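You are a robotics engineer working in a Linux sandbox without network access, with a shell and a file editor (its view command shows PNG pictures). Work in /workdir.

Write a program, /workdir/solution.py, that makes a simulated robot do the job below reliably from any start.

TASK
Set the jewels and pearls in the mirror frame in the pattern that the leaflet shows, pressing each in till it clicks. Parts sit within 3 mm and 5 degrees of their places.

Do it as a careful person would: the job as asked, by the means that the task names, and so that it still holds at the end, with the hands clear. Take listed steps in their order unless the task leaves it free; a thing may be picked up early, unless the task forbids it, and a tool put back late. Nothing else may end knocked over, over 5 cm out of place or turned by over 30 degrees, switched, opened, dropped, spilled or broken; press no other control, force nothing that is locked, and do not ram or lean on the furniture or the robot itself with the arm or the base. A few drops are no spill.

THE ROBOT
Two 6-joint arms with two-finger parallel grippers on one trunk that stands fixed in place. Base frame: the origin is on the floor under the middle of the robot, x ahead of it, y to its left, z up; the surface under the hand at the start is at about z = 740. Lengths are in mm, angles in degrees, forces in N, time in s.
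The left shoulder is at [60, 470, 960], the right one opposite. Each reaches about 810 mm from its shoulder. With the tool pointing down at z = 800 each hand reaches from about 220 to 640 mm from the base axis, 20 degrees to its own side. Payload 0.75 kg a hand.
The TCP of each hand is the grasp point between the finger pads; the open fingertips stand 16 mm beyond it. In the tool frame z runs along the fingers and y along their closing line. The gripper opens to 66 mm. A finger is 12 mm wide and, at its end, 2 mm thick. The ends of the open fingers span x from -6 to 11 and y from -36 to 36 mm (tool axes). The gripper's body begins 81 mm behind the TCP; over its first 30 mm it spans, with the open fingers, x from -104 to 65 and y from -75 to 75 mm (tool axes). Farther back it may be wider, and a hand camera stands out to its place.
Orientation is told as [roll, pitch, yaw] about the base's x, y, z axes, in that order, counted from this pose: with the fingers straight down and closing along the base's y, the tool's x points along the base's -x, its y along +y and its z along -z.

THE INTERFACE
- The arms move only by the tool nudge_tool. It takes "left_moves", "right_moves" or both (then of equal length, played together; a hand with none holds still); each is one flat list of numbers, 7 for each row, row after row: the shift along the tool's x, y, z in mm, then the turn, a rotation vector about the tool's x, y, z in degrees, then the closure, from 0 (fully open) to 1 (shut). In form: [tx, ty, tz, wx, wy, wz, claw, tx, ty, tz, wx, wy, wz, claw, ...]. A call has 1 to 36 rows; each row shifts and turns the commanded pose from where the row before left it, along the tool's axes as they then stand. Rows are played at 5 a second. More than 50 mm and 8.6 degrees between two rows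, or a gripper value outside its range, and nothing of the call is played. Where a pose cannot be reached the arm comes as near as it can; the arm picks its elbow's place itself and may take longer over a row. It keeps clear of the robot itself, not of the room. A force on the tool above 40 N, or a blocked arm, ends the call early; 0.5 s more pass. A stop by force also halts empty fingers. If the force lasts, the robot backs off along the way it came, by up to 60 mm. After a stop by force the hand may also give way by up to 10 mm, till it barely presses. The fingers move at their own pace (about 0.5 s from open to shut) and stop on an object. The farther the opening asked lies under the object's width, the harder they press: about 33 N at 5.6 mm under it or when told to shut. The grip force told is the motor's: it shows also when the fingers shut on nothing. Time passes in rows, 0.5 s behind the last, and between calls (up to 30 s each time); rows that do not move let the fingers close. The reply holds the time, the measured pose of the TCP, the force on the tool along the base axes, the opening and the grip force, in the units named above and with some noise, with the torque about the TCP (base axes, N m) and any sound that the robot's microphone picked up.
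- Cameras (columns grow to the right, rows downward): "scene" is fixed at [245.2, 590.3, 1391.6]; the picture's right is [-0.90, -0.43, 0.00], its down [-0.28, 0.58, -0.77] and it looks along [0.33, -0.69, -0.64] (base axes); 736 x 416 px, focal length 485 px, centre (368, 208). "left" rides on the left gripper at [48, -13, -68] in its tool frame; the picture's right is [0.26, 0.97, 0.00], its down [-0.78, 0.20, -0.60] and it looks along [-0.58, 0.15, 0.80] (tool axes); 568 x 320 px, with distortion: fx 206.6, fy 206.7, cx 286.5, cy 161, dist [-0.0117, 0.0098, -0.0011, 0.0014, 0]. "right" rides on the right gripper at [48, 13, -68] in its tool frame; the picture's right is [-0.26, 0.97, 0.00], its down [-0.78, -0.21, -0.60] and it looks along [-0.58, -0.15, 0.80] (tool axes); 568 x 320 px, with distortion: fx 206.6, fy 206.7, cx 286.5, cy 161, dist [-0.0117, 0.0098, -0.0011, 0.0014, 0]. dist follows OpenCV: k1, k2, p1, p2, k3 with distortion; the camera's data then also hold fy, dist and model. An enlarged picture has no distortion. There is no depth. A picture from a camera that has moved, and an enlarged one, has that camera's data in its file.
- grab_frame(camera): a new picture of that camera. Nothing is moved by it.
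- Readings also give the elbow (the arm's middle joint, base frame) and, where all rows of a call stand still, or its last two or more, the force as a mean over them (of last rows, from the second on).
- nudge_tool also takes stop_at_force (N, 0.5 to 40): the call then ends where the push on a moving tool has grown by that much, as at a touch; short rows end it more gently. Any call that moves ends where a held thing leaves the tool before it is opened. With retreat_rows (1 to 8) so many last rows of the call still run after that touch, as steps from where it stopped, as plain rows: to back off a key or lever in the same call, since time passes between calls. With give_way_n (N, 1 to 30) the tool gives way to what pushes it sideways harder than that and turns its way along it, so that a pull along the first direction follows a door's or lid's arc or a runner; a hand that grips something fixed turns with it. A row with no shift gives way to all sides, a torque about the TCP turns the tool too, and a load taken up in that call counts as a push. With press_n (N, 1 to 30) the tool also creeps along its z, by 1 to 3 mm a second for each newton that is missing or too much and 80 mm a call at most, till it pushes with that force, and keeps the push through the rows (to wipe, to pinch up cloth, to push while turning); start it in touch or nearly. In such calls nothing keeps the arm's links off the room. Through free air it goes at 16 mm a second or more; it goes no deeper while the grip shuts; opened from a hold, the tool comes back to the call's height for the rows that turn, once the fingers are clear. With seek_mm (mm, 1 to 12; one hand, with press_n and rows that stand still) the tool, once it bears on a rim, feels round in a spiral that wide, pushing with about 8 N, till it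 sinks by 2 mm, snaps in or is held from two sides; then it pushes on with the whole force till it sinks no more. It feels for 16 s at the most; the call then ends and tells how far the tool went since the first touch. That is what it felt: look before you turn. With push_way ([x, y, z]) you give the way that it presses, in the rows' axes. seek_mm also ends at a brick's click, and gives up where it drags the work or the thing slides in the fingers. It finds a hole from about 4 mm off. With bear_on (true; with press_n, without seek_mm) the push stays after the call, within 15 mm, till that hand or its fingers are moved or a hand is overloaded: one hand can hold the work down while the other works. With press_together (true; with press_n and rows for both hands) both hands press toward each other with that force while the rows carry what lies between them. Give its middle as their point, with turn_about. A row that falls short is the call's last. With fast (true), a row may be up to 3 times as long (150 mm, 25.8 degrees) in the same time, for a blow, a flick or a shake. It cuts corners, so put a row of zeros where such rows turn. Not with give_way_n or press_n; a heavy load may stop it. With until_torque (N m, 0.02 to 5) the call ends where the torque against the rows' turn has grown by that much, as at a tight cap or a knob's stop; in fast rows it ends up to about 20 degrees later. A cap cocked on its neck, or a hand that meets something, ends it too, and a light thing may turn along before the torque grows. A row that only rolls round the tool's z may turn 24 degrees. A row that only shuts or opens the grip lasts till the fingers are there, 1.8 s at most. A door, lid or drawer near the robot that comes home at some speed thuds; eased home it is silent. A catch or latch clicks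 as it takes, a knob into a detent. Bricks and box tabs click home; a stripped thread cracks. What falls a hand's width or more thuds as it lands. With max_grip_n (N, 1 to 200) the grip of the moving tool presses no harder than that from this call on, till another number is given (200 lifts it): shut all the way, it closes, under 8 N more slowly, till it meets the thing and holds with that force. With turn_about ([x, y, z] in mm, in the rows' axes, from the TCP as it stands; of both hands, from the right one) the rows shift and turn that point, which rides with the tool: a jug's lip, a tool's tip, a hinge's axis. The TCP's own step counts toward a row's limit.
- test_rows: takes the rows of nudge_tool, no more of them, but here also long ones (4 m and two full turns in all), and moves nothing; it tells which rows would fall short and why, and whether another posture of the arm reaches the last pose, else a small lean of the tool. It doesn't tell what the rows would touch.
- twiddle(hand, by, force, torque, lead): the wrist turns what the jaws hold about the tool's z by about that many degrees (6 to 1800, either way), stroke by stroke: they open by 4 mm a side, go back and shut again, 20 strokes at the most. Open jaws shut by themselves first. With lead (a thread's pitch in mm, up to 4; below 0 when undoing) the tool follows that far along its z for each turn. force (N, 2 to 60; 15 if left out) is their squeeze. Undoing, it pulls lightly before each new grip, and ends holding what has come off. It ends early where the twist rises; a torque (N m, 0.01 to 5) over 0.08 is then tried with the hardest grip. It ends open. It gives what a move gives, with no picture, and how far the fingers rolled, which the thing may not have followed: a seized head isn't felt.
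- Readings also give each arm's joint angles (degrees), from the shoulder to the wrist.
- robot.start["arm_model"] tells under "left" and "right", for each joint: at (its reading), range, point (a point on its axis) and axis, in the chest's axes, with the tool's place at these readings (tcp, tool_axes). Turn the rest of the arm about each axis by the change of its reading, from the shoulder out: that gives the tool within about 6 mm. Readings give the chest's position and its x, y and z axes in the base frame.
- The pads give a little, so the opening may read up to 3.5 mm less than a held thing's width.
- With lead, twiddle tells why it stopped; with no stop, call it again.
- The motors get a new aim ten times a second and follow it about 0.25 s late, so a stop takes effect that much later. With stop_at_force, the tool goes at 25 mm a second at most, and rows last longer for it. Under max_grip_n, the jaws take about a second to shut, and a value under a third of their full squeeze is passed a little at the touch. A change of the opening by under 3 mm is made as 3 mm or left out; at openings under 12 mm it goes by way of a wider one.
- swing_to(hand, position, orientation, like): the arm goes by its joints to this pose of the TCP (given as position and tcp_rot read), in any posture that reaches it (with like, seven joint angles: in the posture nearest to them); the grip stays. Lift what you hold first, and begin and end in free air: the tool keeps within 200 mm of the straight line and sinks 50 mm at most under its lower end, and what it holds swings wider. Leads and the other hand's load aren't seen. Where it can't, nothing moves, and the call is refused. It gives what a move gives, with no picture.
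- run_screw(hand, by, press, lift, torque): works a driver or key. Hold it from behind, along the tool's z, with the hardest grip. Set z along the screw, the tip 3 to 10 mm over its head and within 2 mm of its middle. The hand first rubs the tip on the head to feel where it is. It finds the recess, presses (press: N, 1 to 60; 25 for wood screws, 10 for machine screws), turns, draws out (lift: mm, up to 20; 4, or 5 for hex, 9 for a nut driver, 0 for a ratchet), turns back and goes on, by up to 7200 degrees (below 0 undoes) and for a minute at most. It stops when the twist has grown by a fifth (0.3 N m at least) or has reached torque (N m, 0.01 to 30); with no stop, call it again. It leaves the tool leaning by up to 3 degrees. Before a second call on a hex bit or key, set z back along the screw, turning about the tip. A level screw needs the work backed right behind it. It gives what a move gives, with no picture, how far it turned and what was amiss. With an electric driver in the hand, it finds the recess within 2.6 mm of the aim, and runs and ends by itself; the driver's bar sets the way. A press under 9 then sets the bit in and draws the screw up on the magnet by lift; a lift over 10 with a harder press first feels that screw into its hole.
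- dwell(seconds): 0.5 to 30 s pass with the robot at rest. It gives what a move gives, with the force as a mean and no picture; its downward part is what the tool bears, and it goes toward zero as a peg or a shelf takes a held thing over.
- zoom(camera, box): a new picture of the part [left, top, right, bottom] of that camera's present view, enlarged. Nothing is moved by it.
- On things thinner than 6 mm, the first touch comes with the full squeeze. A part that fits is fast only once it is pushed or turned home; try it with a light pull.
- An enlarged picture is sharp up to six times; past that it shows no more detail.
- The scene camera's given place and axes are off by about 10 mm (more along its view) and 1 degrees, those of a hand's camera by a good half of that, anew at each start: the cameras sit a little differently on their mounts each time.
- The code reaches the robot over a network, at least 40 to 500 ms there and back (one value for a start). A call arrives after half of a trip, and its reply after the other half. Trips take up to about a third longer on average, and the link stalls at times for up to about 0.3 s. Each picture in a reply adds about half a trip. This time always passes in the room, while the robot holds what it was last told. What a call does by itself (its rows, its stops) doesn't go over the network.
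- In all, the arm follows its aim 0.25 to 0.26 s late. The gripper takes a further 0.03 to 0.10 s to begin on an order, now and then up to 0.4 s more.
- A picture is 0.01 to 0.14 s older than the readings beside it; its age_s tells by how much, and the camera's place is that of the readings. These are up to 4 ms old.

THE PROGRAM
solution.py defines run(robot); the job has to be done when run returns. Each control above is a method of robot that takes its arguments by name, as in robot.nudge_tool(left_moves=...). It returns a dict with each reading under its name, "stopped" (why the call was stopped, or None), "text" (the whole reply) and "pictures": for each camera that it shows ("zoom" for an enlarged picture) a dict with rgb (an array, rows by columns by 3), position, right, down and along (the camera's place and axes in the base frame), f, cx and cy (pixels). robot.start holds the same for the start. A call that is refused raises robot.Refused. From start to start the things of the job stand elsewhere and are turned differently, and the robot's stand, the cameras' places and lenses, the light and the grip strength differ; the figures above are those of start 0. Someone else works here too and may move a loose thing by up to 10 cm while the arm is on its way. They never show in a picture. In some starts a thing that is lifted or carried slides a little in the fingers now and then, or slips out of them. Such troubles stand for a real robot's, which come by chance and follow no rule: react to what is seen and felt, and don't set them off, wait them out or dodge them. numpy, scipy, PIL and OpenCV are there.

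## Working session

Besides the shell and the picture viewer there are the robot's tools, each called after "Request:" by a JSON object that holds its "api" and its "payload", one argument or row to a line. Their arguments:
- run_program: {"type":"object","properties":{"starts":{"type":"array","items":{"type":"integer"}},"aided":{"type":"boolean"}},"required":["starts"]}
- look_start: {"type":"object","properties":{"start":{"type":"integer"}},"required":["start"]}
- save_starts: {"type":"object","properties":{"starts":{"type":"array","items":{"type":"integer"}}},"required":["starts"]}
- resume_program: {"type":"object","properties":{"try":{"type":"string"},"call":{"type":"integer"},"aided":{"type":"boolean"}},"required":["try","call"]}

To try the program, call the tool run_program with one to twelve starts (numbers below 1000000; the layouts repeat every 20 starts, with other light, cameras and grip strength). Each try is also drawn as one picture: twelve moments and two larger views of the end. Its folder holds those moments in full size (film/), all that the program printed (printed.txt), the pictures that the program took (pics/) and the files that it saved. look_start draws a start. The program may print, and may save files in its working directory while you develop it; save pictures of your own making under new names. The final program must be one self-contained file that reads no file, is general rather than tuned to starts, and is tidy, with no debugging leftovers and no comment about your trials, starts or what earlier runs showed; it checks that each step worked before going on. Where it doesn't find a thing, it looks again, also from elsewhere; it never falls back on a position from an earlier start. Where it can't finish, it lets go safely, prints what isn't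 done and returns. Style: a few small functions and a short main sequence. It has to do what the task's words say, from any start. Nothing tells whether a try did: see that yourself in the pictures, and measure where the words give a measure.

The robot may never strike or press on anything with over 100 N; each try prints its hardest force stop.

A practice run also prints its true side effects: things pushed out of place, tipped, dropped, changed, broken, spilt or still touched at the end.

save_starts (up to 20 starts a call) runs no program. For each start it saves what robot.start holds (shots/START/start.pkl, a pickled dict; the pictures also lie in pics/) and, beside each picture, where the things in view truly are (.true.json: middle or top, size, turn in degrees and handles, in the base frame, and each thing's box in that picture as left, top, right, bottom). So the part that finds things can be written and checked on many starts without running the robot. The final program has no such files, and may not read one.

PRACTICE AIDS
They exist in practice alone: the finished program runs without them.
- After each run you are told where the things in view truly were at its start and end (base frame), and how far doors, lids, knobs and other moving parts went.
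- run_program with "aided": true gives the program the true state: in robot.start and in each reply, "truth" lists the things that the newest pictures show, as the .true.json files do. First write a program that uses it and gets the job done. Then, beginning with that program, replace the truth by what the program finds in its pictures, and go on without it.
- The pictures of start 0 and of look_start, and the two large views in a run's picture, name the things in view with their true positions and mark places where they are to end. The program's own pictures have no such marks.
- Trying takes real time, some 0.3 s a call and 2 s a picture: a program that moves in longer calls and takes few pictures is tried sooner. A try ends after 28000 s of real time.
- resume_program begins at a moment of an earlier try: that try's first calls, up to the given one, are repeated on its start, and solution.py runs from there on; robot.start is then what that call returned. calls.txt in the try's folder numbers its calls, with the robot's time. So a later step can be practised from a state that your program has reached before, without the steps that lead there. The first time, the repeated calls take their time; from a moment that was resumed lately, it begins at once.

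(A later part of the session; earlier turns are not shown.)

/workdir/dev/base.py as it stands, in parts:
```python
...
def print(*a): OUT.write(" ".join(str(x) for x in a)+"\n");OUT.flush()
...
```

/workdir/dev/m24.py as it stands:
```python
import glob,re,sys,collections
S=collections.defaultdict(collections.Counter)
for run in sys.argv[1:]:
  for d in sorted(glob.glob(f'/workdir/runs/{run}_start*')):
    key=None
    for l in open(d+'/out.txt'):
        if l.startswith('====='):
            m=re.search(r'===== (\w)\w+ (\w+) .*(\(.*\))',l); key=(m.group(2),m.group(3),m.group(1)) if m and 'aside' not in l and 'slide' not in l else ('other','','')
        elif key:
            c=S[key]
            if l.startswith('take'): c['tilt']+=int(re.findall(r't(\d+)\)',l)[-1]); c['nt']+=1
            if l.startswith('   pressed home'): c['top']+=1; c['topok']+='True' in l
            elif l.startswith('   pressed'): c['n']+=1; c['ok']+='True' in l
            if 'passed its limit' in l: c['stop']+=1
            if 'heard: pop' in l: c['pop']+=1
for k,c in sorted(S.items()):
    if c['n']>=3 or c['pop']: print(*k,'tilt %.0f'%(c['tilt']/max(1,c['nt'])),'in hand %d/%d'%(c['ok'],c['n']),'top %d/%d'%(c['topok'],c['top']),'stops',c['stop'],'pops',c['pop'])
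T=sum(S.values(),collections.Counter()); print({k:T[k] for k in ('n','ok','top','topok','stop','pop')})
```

Request:
{"api": "run_program", "payload": {
  "starts": [167,170,171,172,173,174,175,176,177,178,179,180],
  "aided": false
}}

```text
start 167: the program ran to its end; ended at 910 s after 737 calls; force stops 0; side effects: none; picture: runs/024_start167/film.png
truly, at the start (base frame, mm): square purple jewel middle [485.0, 215.0, 758.0], turned -90.0 degrees; dome pearl middle [615.0, -235.0, 759.0], turned -90.0 degrees; round pink jewel middle [485.0, 275.0, 758.0], turned -90.0 degrees; dome pearl middle [615.0, 275.0, 759.0], turned -90.0 degrees; square purple jewel middle [550.0, 155.0, 758.0], turned -90.0 degrees; round blue jewel middle [550.0, -175.0, 758.0], turned -90.0 degrees; round blue jewel middle [485.0, 155.0, 758.0], turned -90.0 degrees; dome pearl middle [550.0, 275.0, 759.0], turned -90.0 degrees; dome pearl middle [550.0, 215.0, 759.0], turned -90.0 degrees; round pink jewel middle [550.0, -295.0, 758.0], turned -90.0 degrees; round pink jewel middle [485.0, -295.0, 758.0], turned -90.0 degrees; square purple jewel middle [615.0, -295.0, 758.0], turned -90.0 degrees; round blue jewel middle [550.0, -235.0, 758.0], turned -90.0 degrees; dome pearl middle [615.0, 155.0, 759.0], turned -90.0 degrees; round blue jewel middle [485.0, -235.0, 758.0], turned -90.0 degrees; square purple jewel middle [615.0, 215.0, 758.0], turned -90.0 degrees
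truly, at the end (base frame, mm): square purple jewel middle [474.0, 60.0, 769.0], turned -176.0 degrees; dome pearl middle [641.0, -51.0, 770.0], turned -72.0 degrees; round pink jewel middle [514.0, 62.0, 769.0], turned -111.0 degrees; dome pearl middle [636.0, 29.0, 770.0], turned -126.0 degrees; square purple jewel middle [634.0, 69.0, 769.0], turned -86.0 degrees; round blue jewel middle [476.0, 20.0, 769.0], turned -72.0 degrees; round blue jewel middle [594.0, 67.0, 769.0], turned -92.0 degrees; dome pearl middle [479.0, -20.0, 770.0], turned -123.0 degrees; dome pearl middle [554.0, 64.0, 770.0], turned -105.0 degrees; round pink jewel middle [638.0, -11.0, 769.0], turned -112.0 degrees; round pink jewel middle [523.0, -98.0, 769.0], turned -67.0 degrees; square purple jewel middle [643.0, -91.0, 769.0], turned -87.0 degrees; round blue jewel middle [603.0, -93.0, 769.0], turned -75.0 degrees; dome pearl middle [563.0, -95.0, 770.0], turned -82.0 degrees; round blue jewel middle [481.0, -60.0, 769.0], turned -75.0 degrees; square purple jewel middle [483.0, -100.0, 769.0], turned -175.0 degrees
Every jewel has clicked in its place.

start 170: the program ran to its end; ended at 840 s after 682 calls; force stops 0; side effects: none; picture: runs/024_start170/film.png
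truly, at the start (base frame, mm): square purple jewel middle [485.0, 215.0, 758.0], turned -90.0 degrees; dome pearl middle [615.0, -235.0, 759.0], turned -90.0 degrees; round pink jewel middle [485.0, 275.0, 758.0], turned -90.0 degrees; dome pearl middle [615.0, 275.0, 759.0], turned -90.0 degrees; square purple jewel middle [550.0, 155.0, 758.0], turned -90.0 degrees; round blue jewel middle [550.0, -175.0, 758.0], turned -90.0 degrees; round blue jewel middle [485.0, 155.0, 758.0], turned -90.0 degrees; dome pearl middle [550.0, 275.0, 759.0], turned -90.0 degrees; dome pearl middle [550.0, 215.0, 759.0], turned -90.0 degrees; round pink jewel middle [550.0, -295.0, 758.0], turned -90.0 degrees; round pink jewel middle [485.0, -295.0, 758.0], turned -90.0 degrees; square purple jewel middle [615.0, -295.0, 758.0], turned -90.0 degrees; round blue jewel middle [550.0, -235.0, 758.0], turned -90.0 degrees; dome pearl middle [615.0, 155.0, 759.0], turned -90.0 degrees; round blue jewel middle [485.0, -235.0, 758.0], turned -90.0 degrees; square purple jewel middle [615.0, 215.0, 758.0], turned -90.0 degrees
truly, at the end (base frame, mm): square purple jewel middle [452.0, 49.0, 769.0], turned -174.0 degrees; dome pearl middle [623.0, -55.0, 770.0], turned -68.0 degrees; round pink jewel middle [492.0, 53.0, 769.0], turned -112.0 degrees; dome pearl middle [615.0, 25.0, 770.0], turned -111.0 degrees; square purple jewel middle [611.0, 65.0, 769.0], turned -85.0 degrees; round blue jewel middle [587.0, -99.0, 769.0], turned -81.0 degrees; round blue jewel middle [572.0, 61.0, 769.0], turned -91.0 degrees; dome pearl middle [460.0, -30.0, 770.0], turned -124.0 degrees; dome pearl middle [532.0, 57.0, 770.0], turned -104.0 degrees; round pink jewel middle [619.0, -15.0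, 769.0], turned -114.0 degrees; round pink jewel middle [507.0, -106.0, 769.0], turned -64.0 degrees; square purple jewel middle [627.0, -95.0, 769.0], turned -84.0 degrees; round blue jewel middle [464.0, -70.0, 769.0], turned -71.0 degrees; dome pearl middle [547.0, -102.0, 770.0], turned -81.0 degrees; round blue jewel middle [456.0, 9.0, 769.0], turned -69.0 degrees; square purple jewel middle [468.0, -110.0, 769.0], turned -177.0 degrees
Every jewel has clicked in its place.

start 171: the program ran to its end; ended at 1012 s after 663 calls; force stops 0; side effects: none; picture: runs/024_start171/film.png
truly, at the start (base frame, mm): square purple jewel middle [485.0, 215.0, 758.0], turned -90.0 degrees; dome pearl middle [615.0, -235.0, 759.0], turned -90.0 degrees; round pink jewel middle [485.0, 275.0, 758.0], turned -90.0 degrees; dome pearl middle [615.0, 275.0, 759.0], turned -90.0 degrees; square purple jewel middle [550.0, 155.0, 758.0], turned -90.0 degrees; round blue jewel middle [550.0, -175.0, 758.0], turned -90.0 degrees; round blue jewel middle [485.0, 155.0, 758.0], turned -90.0 degrees; dome pearl middle [550.0, 275.0, 759.0], turned -90.0 degrees; dome pearl middle [550.0, 215.0, 759.0], turned -90.0 degrees; round pink jewel middle [550.0, -295.0, 758.0], turned -90.0 degrees; round pink jewel middle [485.0, -295.0, 758.0], turned -90.0 degrees; square purple jewel middle [615.0, -295.0, 758.0], turned -90.0 degrees; round blue jewel middle [550.0, -235.0, 758.0], turned -90.0 degrees; dome pearl middle [615.0, 155.0, 759.0], turned -90.0 degrees; round blue jewel middle [485.0, -235.0, 758.0], turned -90.0 degrees; square purple jewel middle [615.0, 215.0, 758.0], turned -90.0 degrees
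truly, at the end (base frame, mm): square purple jewel middle [473.0, 52.0, 769.0], turned -177.0 degrees; dome pearl middle [640.0, -58.0, 770.0], turned -74.0 degrees; round pink jewel middle [513.0, 55.0, 769.0], turned -112.0 degrees; dome pearl middle [635.0, 22.0, 770.0], turned -116.0 degrees; square purple jewel middle [633.0, 62.0, 769.0], turned -86.0 degrees; round blue jewel middle [602.0, -100.0, 769.0], turned -82.0 degrees; round blue jewel middle [593.0, 59.0, 769.0], turned -94.0 degrees; dome pearl middle [478.0, -28.0, 770.0], turned -123.0 degrees; dome pearl middle [553.0, 57.0, 770.0], turned -106.0 degrees; round pink jewel middle [637.0, -18.0, 769.0], turned -116.0 degrees; round pink jewel middle [522.0, -105.0, 769.0], turned -68.0 degrees; square purple jewel middle [642.0, -98.0, 769.0], turned -86.0 degrees; round blue jewel middle [475.0, 12.0, 769.0], turned -58.0 degrees; dome pearl middle [562.0, -103.0, 770.0], turned -98.0 degrees; round blue jewel middle [480.0, -68.0, 769.0], turned -76.0 degrees; square purple jewel middle [482.0, -107.0, 769.0], turned -176.0 degrees
Every jewel has clicked in its place.

start 172: the program ran to its end; ended at 1035 s after 709 calls; force stops 0; side effects: none; picture: runs/024_start172/film.png
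truly, at the start (base frame, mm): square purple jewel middle [485.0, 215.0, 758.0], turned -90.0 degrees; dome pearl middle [615.0, -235.0, 759.0], turned -90.0 degrees; round pink jewel middle [485.0, 275.0, 758.0], turned -90.0 degrees; dome pearl middle [615.0, 275.0, 759.0], turned -90.0 degrees; square purple jewel middle [550.0, 155.0, 758.0], turned -90.0 degrees; round blue jewel middle [550.0, -175.0, 758.0], turned -90.0 degrees; round blue jewel middle [485.0, 155.0, 758.0], turned -90.0 degrees; dome pearl middle [550.0, 275.0, 759.0], turned -90.0 degrees; dome pearl middle [550.0, 215.0, 759.0], turned -90.0 degrees; round pink jewel middle [550.0, -295.0, 758.0], turned -90.0 degrees; round pink jewel middle [485.0, -295.0, 758.0], turned -90.0 degrees; square purple jewel middle [615.0, -295.0, 758.0], turned -90.0 degrees; round blue jewel middle [550.0, -235.0, 758.0], turned -90.0 degrees; dome pearl middle [615.0, 155.0, 759.0], turned -90.0 degrees; round blue jewel middle [485.0, -235.0, 758.0], turned -90.0 degrees; square purple jewel middle [615.0, 215.0, 758.0], turned -90.0 degrees
truly, at the end (base frame, mm): square purple jewel middle [463.0, 47.0, 769.0], turned -173.0 degrees; dome pearl middle [634.0, -56.0, 770.0], turned -89.0 degrees; round pink jewel middle [502.0, 51.0, 769.0], turned -108.0 degrees; dome pearl middle [626.0, 24.0, 770.0], turned -109.0 degrees; square purple jewel middle [622.0, 63.0, 769.0], turned -84.0 degrees; round blue jewel middle [599.0, -100.0, 769.0], turned -79.0 degrees; round blue jewel middle [582.0, 59.0, 769.0], turned -89.0 degrees; dome pearl middle [471.0, -33.0, 770.0], turned -123.0 degrees; dome pearl middle [542.0, 55.0, 770.0], turned -102.0 degrees; round pink jewel middle [630.0,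 -16.0, 769.0], turned -110.0 degrees; round pink jewel middle [519.0, -108.0, 769.0], turned -64.0 degrees; square purple jewel middle [638.0, -96.0, 769.0], turned -84.0 degrees; round blue jewel middle [475.0, -73.0, 769.0], turned -72.0 degrees; dome pearl middle [559.0, -104.0, 770.0], turned -79.0 degrees; round blue jewel middle [467.0, 7.0, 769.0], turned -69.0 degrees; square purple jewel middle [479.0, -112.0, 769.0], turned -174.0 degrees
Every jewel has clicked in its place.

start 173: the program ran to its end; ended at 794 s after 637 calls; force stops 0; side effects: none; picture: runs/024_start173/film.png
truly, at the start (base frame, mm): square purple jewel middle [485.0, 215.0, 758.0], turned -90.0 degrees; dome pearl middle [615.0, -235.0, 759.0], turned -90.0 degrees; round pink jewel middle [485.0, 275.0, 758.0], turned -90.0 degrees; dome pearl middle [615.0, 275.0, 759.0], turned -90.0 degrees; square purple jewel middle [550.0, 155.0, 758.0], turned -90.0 degrees; round blue jewel middle [550.0, -175.0, 758.0], turned -90.0 degrees; round blue jewel middle [485.0, 155.0, 758.0], turned -90.0 degrees; dome pearl middle [550.0, 275.0, 759.0], turned -90.0 degrees; dome pearl middle [550.0, 215.0, 759.0], turned -90.0 degrees; round pink jewel middle [550.0, -295.0, 758.0], turned -90.0 degrees; round pink jewel middle [485.0, -295.0, 758.0], turned -90.0 degrees; square purple jewel middle [615.0, -295.0, 758.0], turned -90.0 degrees; round blue jewel middle [550.0, -235.0, 758.0], turned -90.0 degrees; dome pearl middle [615.0, 155.0, 759.0], turned -90.0 degrees; round blue jewel middle [485.0, -235.0, 758.0], turned -90.0 degrees; square purple jewel middle [615.0, 215.0, 758.0], turned -90.0 degrees
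truly, at the end (base frame, mm): square purple jewel middle [472.0, 65.0, 769.0], turned -174.0 degrees; dome pearl middle [643.0, -39.0, 770.0], turned -83.0 degrees; round pink jewel middle [512.0, 69.0, 769.0], turned -109.0 degrees; dome pearl middle [635.0, 41.0, 770.0], turned -110.0 degrees; square purple jewel middle [631.0, 80.0, 769.0], turned -84.0 degrees; round blue jewel middle [476.0, 25.0, 769.0], turned -71.0 degrees; round blue jewel middle [591.0, 76.0, 769.0], turned -91.0 degrees; dome pearl middle [480.0, -15.0, 770.0], turned -121.0 degrees; dome pearl middle [552.0, 73.0, 770.0], turned -104.0 degrees; round pink jewel middle [639.0, 1.0, 769.0], turned -111.0 degrees; round pink jewel middle [527.0, -91.0, 769.0], turned -65.0 degrees; square purple jewel middle [647.0, -79.0, 769.0], turned -84.0 degrees; round blue jewel middle [607.0, -83.0, 769.0], turned -71.0 degrees; dome pearl middle [567.0, -87.0, 770.0], turned -95.0 degrees; round blue jewel middle [484.0, -55.0, 769.0], turned -74.0 degrees; square purple jewel middle [488.0, -95.0, 769.0], turned -176.0 degrees
Every jewel has clicked in its place.

start 174: the program ran to its end; ended at 865 s after 706 calls; force stops 0; side effects: none; picture: runs/024_start174/film.png
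truly, at the start (base frame, mm): square purple jewel middle [485.0, 215.0, 758.0], turned -90.0 degrees; dome pearl middle [615.0, -235.0, 759.0], turned -90.0 degrees; round pink jewel middle [485.0, 275.0, 758.0], turned -90.0 degrees; dome pearl middle [615.0, 275.0, 759.0], turned -90.0 degrees; square purple jewel middle [550.0, 155.0, 758.0], turned -90.0 degrees; round blue jewel middle [550.0, -175.0, 758.0], turned -90.0 degrees; round blue jewel middle [485.0, 155.0, 758.0], turned -90.0 degrees; dome pearl middle [550.0, 275.0, 759.0], turned -90.0 degrees; dome pearl middle [550.0, 215.0, 759.0], turned -90.0 degrees; round pink jewel middle [550.0, -295.0, 758.0], turned -90.0 degrees; round pink jewel middle [485.0, -295.0, 758.0], turned -90.0 degrees; square purple jewel middle [615.0, -295.0, 758.0], turned -90.0 degrees; round blue jewel middle [550.0, -235.0, 758.0], turned -90.0 degrees; dome pearl middle [615.0, 155.0, 759.0], turned -90.0 degrees; round blue jewel middle [485.0, -235.0, 758.0], turned -90.0 degrees; square purple jewel middle [615.0, 215.0, 758.0], turned -90.0 degrees
truly, at the end (base frame, mm): square purple jewel middle [495.0, 75.0, 769.0], turned 178.0 degrees; dome pearl middle [649.0, -52.0, 770.0], turned -82.0 degrees; round pink jewel middle [535.0, 73.0, 769.0], turned -118.0 degrees; dome pearl middle [653.0, 28.0, 770.0], turned -117.0 degrees; square purple jewel middle [487.0, -85.0, 769.0], turned 177.0 degrees; round blue jewel middle [493.0, 35.0, 769.0], turned -72.0 degrees; round blue jewel middle [615.0, 70.0, 769.0], turned -99.0 degrees; dome pearl middle [491.0, -5.0, 770.0], turned -129.0 degrees; dome pearl middle [575.0, 71.0, 770.0], turned -110.0 degrees; round pink jewel middle [651.0, -12.0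, 769.0], turned -119.0 degrees; round pink jewel middle [527.0, -86.0, 769.0], turned -73.0 degrees; square purple jewel middle [647.0, -92.0, 769.0], turned -95.0 degrees; round blue jewel middle [607.0, -90.0, 769.0], turned -82.0 degrees; dome pearl middle [567.0, -88.0, 770.0], turned -88.0 degrees; round blue jewel middle [489.0, -45.0, 769.0], turned -75.0 degrees; square purple jewel middle [655.0, 68.0, 769.0], turned -92.0 degrees
Every jewel has clicked in its place.

start 175: the program ran to its end; ended at 889 s after 732 calls; force stops 0; side effects: none; picture: runs/024_start175/film.png
truly, at the start (base frame, mm): square purple jewel middle [485.0, 215.0, 758.0], turned -90.0 degrees; dome pearl middle [615.0, -235.0, 759.0], turned -90.0 degrees; round pink jewel middle [485.0, 275.0, 758.0], turned -90.0 degrees; dome pearl middle [615.0, 275.0, 759.0], turned -90.0 degrees; square purple jewel middle [550.0, 155.0, 758.0], turned -90.0 degrees; round blue jewel middle [550.0, -175.0, 758.0], turned -90.0 degrees; round blue jewel middle [485.0, 155.0, 758.0], turned -90.0 degrees; dome pearl middle [550.0, 275.0, 759.0], turned -90.0 degrees; dome pearl middle [550.0, 215.0, 759.0], turned -90.0 degrees; round pink jewel middle [550.0, -295.0, 758.0], turned -90.0 degrees; round pink jewel middle [485.0, -295.0, 758.0], turned -90.0 degrees; square purple jewel middle [615.0, -295.0, 758.0], turned -90.0 degrees; round blue jewel middle [550.0, -235.0, 758.0], turned -90.0 degrees; dome pearl middle [615.0, 155.0, 759.0], turned -90.0 degrees; round blue jewel middle [485.0, -235.0, 758.0], turned -90.0 degrees; square purple jewel middle [615.0, 215.0, 758.0], turned -90.0 degrees
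truly, at the end (base frame, mm): square purple jewel middle [461.0, 42.0, 769.0], turned -173.0 degrees; dome pearl middle [633.0, -59.0, 770.0], turned -55.0 degrees; round pink jewel middle [501.0, 47.0, 769.0], turned -110.0 degrees; dome pearl middle [625.0, 20.0, 770.0], turned -110.0 degrees; square purple jewel middle [479.0, -117.0, 769.0], turned -174.0 degrees; round blue jewel middle [598.0, -103.0, 769.0], turned -79.0 degrees; round blue jewel middle [580.0, 56.0, 769.0], turned -92.0 degrees; dome pearl middle [470.0, -37.0, 770.0], turned -121.0 degrees; dome pearl middle [541.0, 51.0, 770.0], turned -104.0 degrees; round pink jewel middle [629.0, -19.0, 769.0], turned -110.0 degrees; round pink jewel middle [519.0, -112.0, 769.0], turned -58.0 degrees; square purple jewel middle [638.0, -99.0, 768.0], turned -85.0 degrees; round blue jewel middle [474.0, -77.0, 769.0], turned -72.0 degrees; dome pearl middle [558.0, -108.0, 770.0], turned -95.0 degrees; round blue jewel middle [466.0, 3.0, 769.0], turned -51.0 degrees; square purple jewel middle [620.0, 60.0, 769.0], turned -83.0 degrees
Every jewel has clicked in its place.

start 176: the program ran to its end; ended at 999 s after 671 calls; force stops 0; side effects: none; picture: runs/024_start176/film.png
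truly, at the start (base frame, mm): square purple jewel middle [485.0, 215.0, 758.0], turned -90.0 degrees; dome pearl middle [615.0, -235.0, 759.0], turned -90.0 degrees; round pink jewel middle [485.0, 275.0, 758.0], turned -90.0 degrees; dome pearl middle [615.0, 275.0, 759.0], turned -90.0 degrees; square purple jewel middle [550.0, 155.0, 758.0], turned -90.0 degrees; round blue jewel middle [550.0, -175.0, 758.0], turned -90.0 degrees; round blue jewel middle [485.0, 155.0, 758.0], turned -90.0 degrees; dome pearl middle [550.0, 275.0, 759.0], turned -90.0 degrees; dome pearl middle [550.0, 215.0, 759.0], turned -90.0 degrees; round pink jewel middle [550.0, -295.0, 758.0], turned -90.0 degrees; round pink jewel middle [485.0, -295.0, 758.0], turned -90.0 degrees; square purple jewel middle [615.0, -295.0, 758.0], turned -90.0 degrees; round blue jewel middle [550.0, -235.0, 758.0], turned -90.0 degrees; dome pearl middle [615.0, 155.0, 759.0], turned -90.0 degrees; round blue jewel middle [485.0, -235.0, 758.0], turned -90.0 degrees; square purple jewel middle [615.0, 215.0, 758.0], turned -90.0 degrees
truly, at the end (base frame, mm): square purple jewel middle [460.0, 52.0, 769.0], turned -174.0 degrees; dome pearl middle [631.0, -52.0, 770.0], turned -87.0 degrees; round pink jewel middle [500.0, 56.0, 769.0], turned -109.0 degrees; dome pearl middle [623.0, 28.0, 770.0], turned -110.0 degrees; square purple jewel middle [619.0, 67.0, 769.0], turned 6.0 degrees; round blue jewel middle [595.0, -96.0, 769.0], turned -80.0 degrees; round blue jewel middle [579.0, 63.0, 769.0], turned -91.0 degrees; dome pearl middle [468.0, -28.0, 770.0], turned -122.0 degrees; dome pearl middle [539.0, 60.0, 770.0], turned -103.0 degrees; round pink jewel middle [627.0, -12.0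, 769.0], turned -112.0 degrees; round pink jewel middle [515.0, -104.0, 769.0], turned -66.0 degrees; square purple jewel middle [635.0, -92.0, 769.0], turned -85.0 degrees; round blue jewel middle [472.0, -68.0, 769.0], turned -71.0 degrees; dome pearl middle [555.0, -100.0, 770.0], turned -81.0 degrees; round blue jewel middle [464.0, 12.0, 769.0], turned -69.0 degrees; square purple jewel middle [476.0, -108.0, 769.0], turned -174.0 degrees
Every jewel has clicked in its place.

start 177: the program ran to its end; ended at 959 s after 726 calls; force stops 0; side effects: none; picture: runs/024_start177/film.png
truly, at the start (base frame, mm): square purple jewel middle [485.0, 215.0, 758.0], turned -90.0 degrees; dome pearl middle [615.0, -235.0, 759.0], turned -90.0 degrees; round pink jewel middle [485.0, 275.0, 758.0], turned -90.0 degrees; dome pearl middle [615.0, 275.0, 759.0], turned -90.0 degrees; square purple jewel middle [550.0, 155.0, 758.0], turned -90.0 degrees; round blue jewel middle [550.0, -175.0, 758.0], turned -90.0 degrees; round blue jewel middle [485.0, 155.0, 758.0], turned -90.0 degrees; dome pearl middle [550.0, 275.0, 759.0], turned -90.0 degrees; dome pearl middle [550.0, 215.0, 759.0], turned -90.0 degrees; round pink jewel middle [550.0, -295.0, 758.0], turned -90.0 degrees; round pink jewel middle [485.0, -295.0, 758.0], turned -90.0 degrees; square purple jewel middle [615.0, -295.0, 758.0], turned -90.0 degrees; round blue jewel middle [550.0, -235.0, 758.0], turned -90.0 degrees; dome pearl middle [615.0, 155.0, 759.0], turned -90.0 degrees; round blue jewel middle [485.0, -235.0, 758.0], turned -90.0 degrees; square purple jewel middle [615.0, 215.0, 758.0], turned -90.0 degrees
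truly, at the end (base frame, mm): square purple jewel middle [465.0, 53.0, 769.0], turned -176.0 degrees; dome pearl middle [633.0, -56.0, 770.0], turned -74.0 degrees; round pink jewel middle [505.0, 56.0, 769.0], turned -110.0 degrees; dome pearl middle [628.0, 24.0, 770.0], turned -110.0 degrees; square purple jewel middle [625.0, 64.0, 769.0], turned -86.0 degrees; round blue jewel middle [468.0, 13.0, 769.0], turned -71.0 degrees; round blue jewel middle [585.0, 61.0, 769.0], turned -92.0 degrees; dome pearl middle [471.0, -27.0, 770.0], turned -122.0 degrees; dome pearl middle [545.0, 58.0, 770.0], turned -104.0 degrees; round pink jewel middle [630.0, -16.0, 769.0], turned -112.0 degrees; round pink jewel middle [516.0, -104.0, 769.0], turned -66.0 degrees; square purple jewel middle [636.0, -96.0, 769.0], turned -86.0 degrees; round blue jewel middle [596.0, -98.0, 769.0], turned -75.0 degrees; dome pearl middle [556.0, -101.0, 770.0], turned -96.0 degrees; round blue jewel middle [473.0, -67.0, 769.0], turned -75.0 degrees; square purple jewel middle [476.0, -107.0, 769.0], turned -178.0 degrees
Every jewel has clicked in its place.

start 178: the program ran to its end; ended at 912 s after 704 calls; force stops 0; side effects: none; picture: runs/024_start178/film.png
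truly, at the start (base frame, mm): square purple jewel middle [485.0, 215.0, 758.0], turned -90.0 degrees; dome pearl middle [615.0, -235.0, 759.0], turned -90.0 degrees; round pink jewel middle [485.0, 275.0, 758.0], turned -90.0 degrees; dome pearl middle [615.0, 275.0, 759.0], turned -90.0 degrees; square purple jewel middle [550.0, 155.0, 758.0], turned -90.0 degrees; round blue jewel middle [550.0, -175.0, 758.0], turned -90.0 degrees; round blue jewel middle [485.0, 155.0, 758.0], turned -90.0 degrees; dome pearl middle [550.0, 275.0, 759.0], turned -90.0 degrees; dome pearl middle [550.0, 215.0, 759.0], turned -90.0 degrees; round pink jewel middle [550.0, -295.0, 758.0], turned -90.0 degrees; round pink jewel middle [485.0, -295.0, 758.0], turned -90.0 degrees; square purple jewel middle [615.0, -295.0, 758.0], turned -90.0 degrees; round blue jewel middle [550.0, -235.0, 758.0], turned -90.0 degrees; dome pearl middle [615.0, 155.0, 759.0], turned -90.0 degrees; round blue jewel middle [485.0, -235.0, 758.0], turned -90.0 degrees; square purple jewel middle [615.0, 215.0, 758.0], turned -90.0 degrees
truly, at the end (base frame, mm): square purple jewel middle [474.0, 51.0, 769.0], turned -173.0 degrees; dome pearl middle [646.0, -51.0, 770.0], turned -71.0 degrees; round pink jewel middle [513.0, 56.0, 769.0], turned -111.0 degrees; dome pearl middle [637.0, 29.0, 770.0], turned -94.0 degrees; square purple jewel middle [491.0, -108.0, 769.0], turned -174.0 degrees; round blue jewel middle [610.0, -95.0, 769.0], turned -80.0 degrees; round blue jewel middle [593.0, 64.0, 769.0], turned -92.0 degrees; dome pearl middle [482.0, -28.0, 770.0], turned -121.0 degrees; dome pearl middle [553.0, 60.0, 770.0], turned -114.0 degrees; round pink jewel middle [641.0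, -11.0, 769.0], turned -111.0 degrees; round pink jewel middle [531.0, -103.0, 769.0], turned -63.0 degrees; square purple jewel middle [650.0, -91.0, 769.0], turned -83.0 degrees; round blue jewel middle [478.0, 11.0, 769.0], turned -67.0 degrees; dome pearl middle [570.0, -99.0, 770.0], turned -95.0 degrees; round blue jewel middle [486.0, -68.0, 769.0], turned -53.0 degrees; square purple jewel middle [633.0, 69.0, 769.0], turned -83.0 degrees
Every jewel has clicked in its place.

start 179: the program ran to its end; ended at 872 s after 652 calls; force stops 0; side effects: none; picture: runs/024_start179/film.png
truly, at the start (base frame, mm): square purple jewel middle [485.0, 215.0, 758.0], turned -90.0 degrees; dome pearl middle [615.0, -235.0, 759.0], turned -90.0 degrees; round pink jewel middle [485.0, 275.0, 758.0], turned -90.0 degrees; dome pearl middle [615.0, 275.0, 759.0], turned -90.0 degrees; square purple jewel middle [550.0, 155.0, 758.0], turned -90.0 degrees; round blue jewel middle [550.0, -175.0, 758.0], turned -90.0 degrees; round blue jewel middle [485.0, 155.0, 758.0], turned -90.0 degrees; dome pearl middle [550.0, 275.0, 759.0], turned -90.0 degrees; dome pearl middle [550.0, 215.0, 759.0], turned -90.0 degrees; round pink jewel middle [550.0, -295.0, 758.0], turned -90.0 degrees; round pink jewel middle [485.0, -295.0, 758.0], turned -90.0 degrees; square purple jewel middle [615.0, -295.0, 758.0], turned -90.0 degrees; round blue jewel middle [550.0, -235.0, 758.0], turned -90.0 degrees; dome pearl middle [615.0, 155.0, 759.0], turned -90.0 degrees; round blue jewel middle [485.0, -235.0, 758.0], turned -90.0 degrees; square purple jewel middle [615.0, 215.0, 758.0], turned -90.0 degrees
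truly, at the end (base frame, mm): square purple jewel middle [467.0, 57.0, 769.0], turned -174.0 degrees; dome pearl middle [639.0, -46.0, 770.0], turned -73.0 degrees; round pink jewel middle [507.0, 62.0, 769.0], turned -109.0 degrees; dome pearl middle [631.0, 34.0, 770.0], turned -108.0 degrees; square purple jewel middle [626.0, 74.0, 769.0], turned -84.0 degrees; round blue jewel middle [603.0, -90.0, 769.0], turned -79.0 degrees; round blue jewel middle [587.0, 70.0, 769.0], turned -90.0 degrees; dome pearl middle [547.0, 66.0, 770.0], turned -110.0 degrees; dome pearl middle [475.0, -22.0, 770.0], turned -113.0 degrees; round pink jewel middle [635.0, -6.0, 769.0], turned -110.0 degrees; round pink jewel middle [523.0, -98.0, 769.0], turned -58.0 degrees; square purple jewel middle [643.0, -85.0, 769.0], turned -85.0 degrees; round blue jewel middle [479.0, -62.0, 769.0], turned -71.0 degrees; dome pearl middle [563.0, -94.0, 770.0], turned -94.0 degrees; round blue jewel middle [471.0, 18.0, 769.0], turned -69.0 degrees; square purple jewel middle [484.0, -102.0, 769.0], turned -173.0 degrees
Every jewel has clicked in its place.

start 180: the program ran to its end; ended at 897 s after 651 calls; force stops 0; side effects: none; picture: runs/024_start180/film.png
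truly, at the start (base frame, mm): square purple jewel middle [485.0, 215.0, 758.0], turned -90.0 degrees; dome pearl middle [615.0, -235.0, 759.0], turned -90.0 degrees; round pink jewel middle [485.0, 275.0, 758.0], turned -90.0 degrees; dome pearl middle [615.0, 275.0, 759.0], turned -90.0 degrees; square purple jewel middle [550.0, 155.0, 758.0], turned -90.0 degrees; round blue jewel middle [550.0, -175.0, 758.0], turned -90.0 degrees; round blue jewel middle [485.0, 155.0, 758.0], turned -90.0 degrees; dome pearl middle [550.0, 275.0, 759.0], turned -90.0 degrees; dome pearl middle [550.0, 215.0, 759.0], turned -90.0 degrees; round pink jewel middle [550.0, -295.0, 758.0], turned -90.0 degrees; round pink jewel middle [485.0, -295.0, 758.0], turned -90.0 degrees; square purple jewel middle [615.0, -295.0, 758.0], turned -90.0 degrees; round blue jewel middle [550.0, -235.0, 758.0], turned -90.0 degrees; dome pearl middle [615.0, 155.0, 759.0], turned -90.0 degrees; round blue jewel middle [485.0, -235.0, 758.0], turned -90.0 degrees; square purple jewel middle [615.0, 215.0, 758.0], turned -90.0 degrees
truly, at the end (base frame, mm): square purple jewel middle [469.0, 61.0, 769.0], turned -175.0 degrees; dome pearl middle [637.0, -48.0, 770.0], turned -88.0 degrees; round pink jewel middle [509.0, 64.0, 769.0], turned -112.0 degrees; dome pearl middle [632.0, 32.0, 770.0], turned -112.0 degrees; square purple jewel middle [629.0, 72.0, 769.0], turned -86.0 degrees; round blue jewel middle [600.0, -90.0, 769.0], turned -82.0 degrees; round blue jewel middle [589.0, 69.0, 769.0], turned -94.0 degrees; dome pearl middle [475.0, -19.0, 770.0], turned -125.0 degrees; dome pearl middle [549.0, 66.0, 770.0], turned -106.0 degrees; round pink jewel middle [635.0, -8.0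, 769.0], turned -100.0 degrees; round pink jewel middle [521.0, -96.0, 769.0], turned -68.0 degrees; square purple jewel middle [640.0, -87.0, 769.0], turned -86.0 degrees; round blue jewel middle [472.0, 21.0, 769.0], turned -65.0 degrees; dome pearl middle [560.0, -93.0, 770.0], turned -97.0 degrees; round blue jewel middle [478.0, -59.0, 769.0], turned -75.0 degrees; square purple jewel middle [481.0, -99.0, 769.0], turned -178.0 degrees
Every jewel has clicked in its place.
```

```bash
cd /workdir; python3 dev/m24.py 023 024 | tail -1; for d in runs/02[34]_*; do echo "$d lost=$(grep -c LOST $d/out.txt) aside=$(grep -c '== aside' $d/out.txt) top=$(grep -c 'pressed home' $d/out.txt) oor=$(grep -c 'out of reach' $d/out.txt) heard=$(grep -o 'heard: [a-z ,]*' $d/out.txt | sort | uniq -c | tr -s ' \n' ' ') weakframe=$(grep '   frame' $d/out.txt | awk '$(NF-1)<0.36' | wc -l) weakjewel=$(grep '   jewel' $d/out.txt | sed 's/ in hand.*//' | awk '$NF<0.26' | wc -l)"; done
```

```text
{'n': 368, 'ok': 361, 'top': 2, 'topok': 2, 'stop': 8, 'pop': 0}
runs/023_start140 lost=0 aside=0 top=0 oor=0 heard= 16 heard: snap  weakframe=20 weakjewel=3
runs/023_start152 lost=0 aside=0 top=0 oor=0 heard= 16 heard: snap  weakframe=4 weakjewel=1
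runs/023_start160 lost=0 aside=0 top=0 oor=0 heard= 16 heard: snap  weakframe=0 weakjewel=1
runs/023_start161 lost=1 aside=0 top=0 oor=0 heard= 16 heard: snap  weakframe=1 weakjewel=1
runs/023_start162 lost=0 aside=0 top=0 oor=0 heard= 16 heard: snap  weakframe=1 weakjewel=0
runs/023_start163 lost=0 aside=0 top=0 oor=0 heard= 16 heard: snap  weakframe=0 weakjewel=0
runs/023_start164 lost=1 aside=0 top=0 oor=0 heard= 16 heard: snap  weakframe=1 weakjewel=1
runs/023_start165 lost=0 aside=0 top=0 oor=0 heard= 16 heard: snap  weakframe=0 weakjewel=0
runs/023_start166 lost=0 aside=0 top=0 oor=0 heard= 16 heard: snap  weakframe=0 weakjewel=0
runs/023_start167 lost=0 aside=0 top=0 oor=0 heard= weakframe=0 weakjewel=0
runs/023_start168 lost=0 aside=0 top=0 oor=0 heard= 16 heard: snap  weakframe=0 weakjewel=0
runs/023_start169 lost=0 aside=0 top=0 oor=0 heard= 16 heard: snap  weakframe=2 weakjewel=0
runs/024_start167 lost=0 aside=0 top=1 oor=0 heard= 16 heard: snap  weakframe=0 weakjewel=0
runs/024_start170 lost=0 aside=0 top=0 oor=0 heard= 16 heard: snap  weakframe=0 weakjewel=0
runs/024_start171 lost=0 aside=0 top=0 oor=0 heard= 16 heard: snap  weakframe=1 weakjewel=0
runs/024_start172 lost=0 aside=0 top=0 oor=0 heard= 16 heard: snap  weakframe=0 weakjewel=0
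runs/024_start173 lost=0 aside=0 top=0 oor=0 heard= 16 heard: snap  weakframe=0 weakjewel=0
runs/024_start174 lost=0 aside=0 top=1 oor=0 heard= 16 heard: snap  weakframe=2 weakjewel=0
runs/024_start175 lost=0 aside=0 top=0 oor=0 heard= 16 heard: snap  weakframe=1 weakjewel=1
runs/024_start176 lost=1 aside=0 top=0 oor=0 heard= 16 heard: snap  weakframe=0 weakjewel=1
runs/024_start177 lost=0 aside=0 top=0 oor=0 heard= 16 heard: snap  weakframe=0 weakjewel=0
runs/024_start178 lost=1 aside=0 top=0 oor=0 heard= 16 heard: snap  weakframe=2 weakjewel=1
runs/024_start179 lost=0 aside=0 top=0 oor=0 heard= 16 heard: snap  weakframe=0 weakjewel=0
runs/024_start180 lost=0 aside=0 top=0 oor=0 heard= 16 heard: snap  weakframe=0 weakjewel=0
```

```bash
cd /workdir && cat > dev/m39.py <<'E'
# how much the jewel's place in the hand changed between pick-up and aiming
import glob,re,sys,numpy as np
A=[]
for run in sys.argv[1:]:
  for d in sorted(glob.glob(f'/workdir/runs/{run}_start*')):
    seq=None
    for l in open(d+'/out.txt'):
        if l.startswith('====='): seq=None; head=l.strip()
        if l.startswith('.grip') and 'w 2' in l and seq is None: seq=[]
        if l.startswith('   jewel') and seq is not None: seq.append(np.array([float(x) for x in re.search(r'in hand \[(.*?)\]',l).group(1).split()]))
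        if l.startswith('   pressed') and seq and len(seq)>1:
            s=np.array(seq); A.append((np.linalg.norm(np.diff(s,axis=0),axis=1).max(),d[-12:],head[:40],s.round(1).tolist())); seq=None
print(len(A),np.percentile([a[0] for a in A],[50,90,99,100]))
for a in sorted(A,key=lambda a:-a[0])[:12]: print(round(a[0],1),*a[1:])
E
python3 dev/m39.py 015 016 018 019 021 022 023 024 | cut -c1-250
```

```text
1326 [0.31622777 0.96173759 3.62846832 5.71139212]
5.7 015_start100 ===== right blue [ 553.7 -237.9] (-2, -1 [[3.9, -0.3, 23.6], [3.7, -0.2, 23.5], [2.2, -1.3, 28.9], [2.0, -1.4, 29.1]]
5.4 016_start101 ===== left blue [484.1 141.2] (1, 2) [[5.6, 0.2, 24.5], [6.5, 0.3, 29.8], [6.5, 0.3, 29.8]]
4.3 015_start102 ===== left pearl [548.7 273.7] (0, 2) [[1.7, 0.8, 24.2], [4.1, 0.2, 20.7], [4.1, 0.2, 20.5]]
4.2 022_start126 ===== left pearl [548.5 213.9] (0, 2) [[2.0, 0.7, 24.0], [4.3, -0.1, 20.6], [4.3, -0.1, 20.5]]
4.1 022_start126 ===== left pearl [550.2 269.9] (-2, 0) [[2.8, 0.6, 25.1], [5.0, -0.1, 21.7], [5.0, -0.2, 21.6]]
4.1 021_start149 ===== left pearl [558.8 271.8] (-2, 0) [[1.5, 0.9, 25.9], [3.8, 0.1, 22.6], [3.8, 0.0, 22.5]]
4.0 021_start149 ===== left pearl [559.  214.1] (0, 2) [[3.6, 0.9, 26.3], [5.7, -0.1, 23.0], [5.8, -0.1, 22.9]]
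4.0 023_start162 ===== left pearl [546.8 210.1] (0, 2) [[1.6, 0.2, 25.4], [3.9, -0.1, 22.1], [3.9, -0.1, 22.0], [3.9, -0.1, 22.0]]
4.0 024_start172 ===== left pearl [555.9 277.6] (-2, 0) [[3.0, 0.6, 26.3], [5.2, 0.2, 23.0], [5.3, 0.2, 23.0], [5.1, 0.2, 23.0]]
3.9 015_start102 ===== left pearl [551.3 214.2] (-2, 0) [[3.0, 0.5, 23.7], [5.2, 0.1, 20.5], [5.2, 0.1, 20.3]]
3.8 016_start101 ===== left purple [548.3 141. ] (-2, -2) [[7.9, 0.1, 23.2], [9.5, 0.2, 26.7], [9.4, 0.1, 27.0], [9.4, 0.1, 27.3]]
3.8 018_start131 ===== left pearl [548.9 282.9] (0, 2) [[2.6, 0.2, 23.8], [4.9, -0.1, 20.8], [4.9, -0.0, 20.6]]
```

```bash
cd /workdir && cat runs/01[1-9]_*/out.txt runs/02*/out.txt | grep '^\.' | grep -o ' w [0-9.]* .*' | sed 's/^ w [0-9.]* //; s/[0-9.]\+/N/g' | cut -c1-110 | sort | uniq -c | sort -rn | head -20; cat >> dev/m39.py <<'E'
print()
for a in A:
    s=np.array(a[3]); dz=np.diff(s[:,2])
    if dz.max()>1.8: print(*a[1:3],dz.round(1))
E
python3 dev/m39.py 013 015 016 018 019 021 022 023 024 | sed -n '/^$/,$p' | cut -c1-150; grep -h 'LOST\|DROP' -A0 runs/014_start*/out.txt | cut -c1-100 | head; cat dev/drop.py
```

```text
   1700 heard: snap
     51 stopped in row N (right hand): the force on the tool passed its limit at N N (the readings are from after the 
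     17 heard: pop
     14 stopped in row N (left hand): the force on the tool passed its limit at N N (the readings are from after the s
      8 right hand out of reach, approached as far as the arm can: row N (row N: the arm can't take that pose from thi
      5 left hand out of reach, approached as far as the arm can: row N (row N: joint N, N at its end (N is at the sho
      4 right hand out of reach, approached as far as the arm can: row N (row N: joint N, N at its end (N is at the sh
      4 heard: snap stopped in row N (right hand): the force on the tool passed its limit at N N (the readings are fro
      2 stopped in row N (right hand): the arm was blocked (hand on something outside); the commanded pose is now the 
      2 right hand out of reach, approached as far as the arm can: row N (row N: the arm is stretched; short by N mm a
      1 stopped in row N (left hand): the held thing left the tool; the commanded pose is now the measured one
      1 stopped in row N (left hand): the arm was blocked; the commanded pose is now the measured one
      1 left hand out of reach, approached as far as the arm can: row N (row N: joint N at its end (N is at the should
      1 heard: thud
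      1 heard: snap stopped in row N (left hand): the force on the tool passed its limit at N N (the readings are from
      1 heard: pop stopped in row N (right hand): the force on the tool passed its limit at N N (the readings are from
      1 heard: pop stopped in row N (left hand): the force on the tool passed its limit at N N (the readings are from 

/013_start14 ===== left purple [496.5 222.8] (-2, 2) [2.1 0.6]
/013_start16 ===== right blue [ 555.1 -171.4] (1, -2) [0.5 4.1 0.3]
/013_start16 ===== right blue [ 484.1 -233.5] (-2, -1 [ 3.8 -0.3 -1.7  0.1]
/013_start19 ===== right pink [ 535.3 -301.2] (-1, -2 [2.9 0.1]
/013_start19 ===== right blue [ 533.8 -188.2] (-2, 1) [-0.1  4.  -0.2]
/013_start20 ===== right purple [ 625.3 -285.2] (2, - [1.8 0. ]
/013_start22 ===== right blue [ 477.2 -234.7] (-2, -1 [0.4 0.2 4.1 0.5]
015_start100 ===== right purple [ 616.  -300.5] (2, - [-0.5  2.4]
015_start100 ===== right blue [ 553.7 -237.9] (-2, -1 [-0.1  5.4  0.2]
015_start104 ===== left pearl [548. 215.] (0, 2) [-2.6 -0.1 -0.2  2.2  0.1]
015_start109 ===== right purple [ 623.6 -301.3] (2, - [-0.8  1.8  0.   0.   0.1]
016_start101 ===== left purple [548.3 141. ] (-2, -2) [3.5 0.3 0.3]
016_start101 ===== left blue [484.1 141.2] (1, 2) [5.3 0. ]
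016_start113 ===== left purple [561.3 152.3] (2, 2) [2.7 0.3]
016_start116 ===== right purple [ 565.6 -339.1] (2, - [3.4 0.2]
018_start124 ===== left purple [486.9 216.4] (-2, 2) [ 3.  -0.2]
018_start124 ===== left pearl [617.4 158.6] (0, -2) [ 2.4 -0.2]
018_start126 ===== right blue [ 544.1 -176.9] (-2, 1) [-0.3  2.3]
018_start128 ===== left purple [534.7 161.9] (-2, 2) [2.5 0.2]
019_start135 ===== left purple [614.2 189.5] (2, 2) [0.4 1.8]
021_start142 ===== left pearl [611.5 272.4] (2, 1) [ 2.1 -0.5]
021_start149 ===== right pink [ 556.2 -299.7] (-1, -2 [2. 0.]
021_start150 ===== left purple [447.2 253.7] (-2, 2) [2.  1.9]
023_start140 ===== right blue [ 544.3 -183.7] (-2, -1 [0.2 3. ]
023_start163 ===== left purple [494.6 226.6] (-2, 2) [ 2.3 -0.4]
023_start169 ===== right purple [ 626.5 -292.8] (2, - [2.7 0.4 0.2 0.1 0.1]
024_start171 ===== right purple [ 617.3 -300.4] (2, - [0.9 1.9 0. ]
024_start171 ===== left purple [551.3 155.8] (2, 2) [-0.7  2.2  0.1]
024_start171 ===== left pearl [620.5 286.4] (2, 1) [ 2.2 -0.3 -0.2]
024_start177 ===== left purple [552.6 153.7] (2, 2) [2.  0.1]
024_start180 ===== left purple [558.8 147.7] (2, 2) [-0.8  2.3  0.1  0. ]
DROP blue 13 13 purp(393,84,769 y-174 t0) pear(615,-235,759 y-90 t0) pink(485,275,758 y-90 t0) pear(
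--
DROP pearl 6 15 purp(393,84,769 y-174 t0) pear(615,-235,759 y-90 t0) pink(485,275,758 y-90 t0) pear(
--
DROP pink 5 8 purp(393,84,769 y-174 t0) pear(615,-235,759 y-90 t0) pink(461,162,758 y-120 t0) pear(5
--
DROP pink 10 11 purp(393,84,769 y-174 t0) pear(615,-235,759 y-90 t0) pink(461,162,758 y-120 t0) pear
--
DROP blue 2 6 purp(393,84,769 y-174 t0) pear(615,-235,759 y-90 t0) pink(460,173,758 y-141 t0) pear(5
--

def _drop_test(robot):
    job = Job(robot); rng = np.random.default_rng(int(abs(robot.start['left_position'][0]) * 10))
    job.get_ready(); job.slide_frame(WORK_SPOT, 9); job.survey(STEPS)
    todo = list(job.loose); rng.shuffle(order := np.arange(len(todo)))
    for n, k in enumerate(order):
        jewel = todo[k]
        if gap(jewel.pose, job.belief.frame) > 400: continue
        socks = [s for s in SOCKETS if job.pattern[s] == jewel.kind and s not in job.filled]
        cost, arm, s = min(((job.carry_plan(a, jewel, job.belief.socket(s))[0], a, s) for a in job.arms for s in socks), key=lambda o: o[0])
        if cost == TOO_FAR: continue
        if n < 4:
            job.set_jewel(arm, jewel, s); continue
        job.use(arm); note('=====', 'drop', jewel.kind, jewel.pose[:2, 3], s)
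        taken = job.take(arm, jewel, job.belief.socket(s))
        if taken is None: job.let_go(arm); continue
        arm.rise(job.safe)
        T = setting_pose(jewel.kind, taken[0], job.belief.socket(s), taken[1])
        above = shifted(T, (job.safe + 4 - apply(T, TIP)[2] + 10) * UP)
        step = difference(nudged(arm.read, difference(above, arm.true, TIP)), arm.command, (0, 0, 0))
        count = int(np.ceil(max(1, norm(step[:3]) / 25, norm(step[3:]) / 7))); at = rng.integers(0, count + 1); rows = []
        for i in range(count):
            R = arm.command[:3, :3]
            rows.append([*(step[:3] / count) @ R, *(step[3:] / count) @ R, 1 if i < at else 0.5])
            arm.command = stepped(arm.command, step / count, arm.command[:3, 3])
        rows += [[0] * 6 + [0.5]] * 6; arm.opening = LOOSE
        reply = robot.nudge_tool(**{f"{arm.side}_moves": np.ravel(rows).tolist()}); arm.update(reply); trace(arm, reply)
        if reply['stopped']: arm.command = arm.read
        arm.opening = OPEN; arm.rise(job.safe + 40)
        job.spot(arm.look())
        note('DROP', jewel.kind, at, count, truth(robot, None, None))
    job.use(None)
    for y in (0, 250, -250): job.spot(job.scene(np.array([530, y, job.ground]), 210))
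    job.spot(job.scene(job.belief.x[:3], 120))
    for arm in job.arms:
        job.use(arm); arm.opening = OPEN
        for back, h in ((50, 90), (0, 90), (80, 130)):
            job.visit(arm, back, h); v = arm.look(); job.see_frame(arm, v); job.spot(v)
    job.use(None)
    note('END', job.belief.x[:4], sorted(job.filled), truth(robot, None, None))
_run = _drop_test
```

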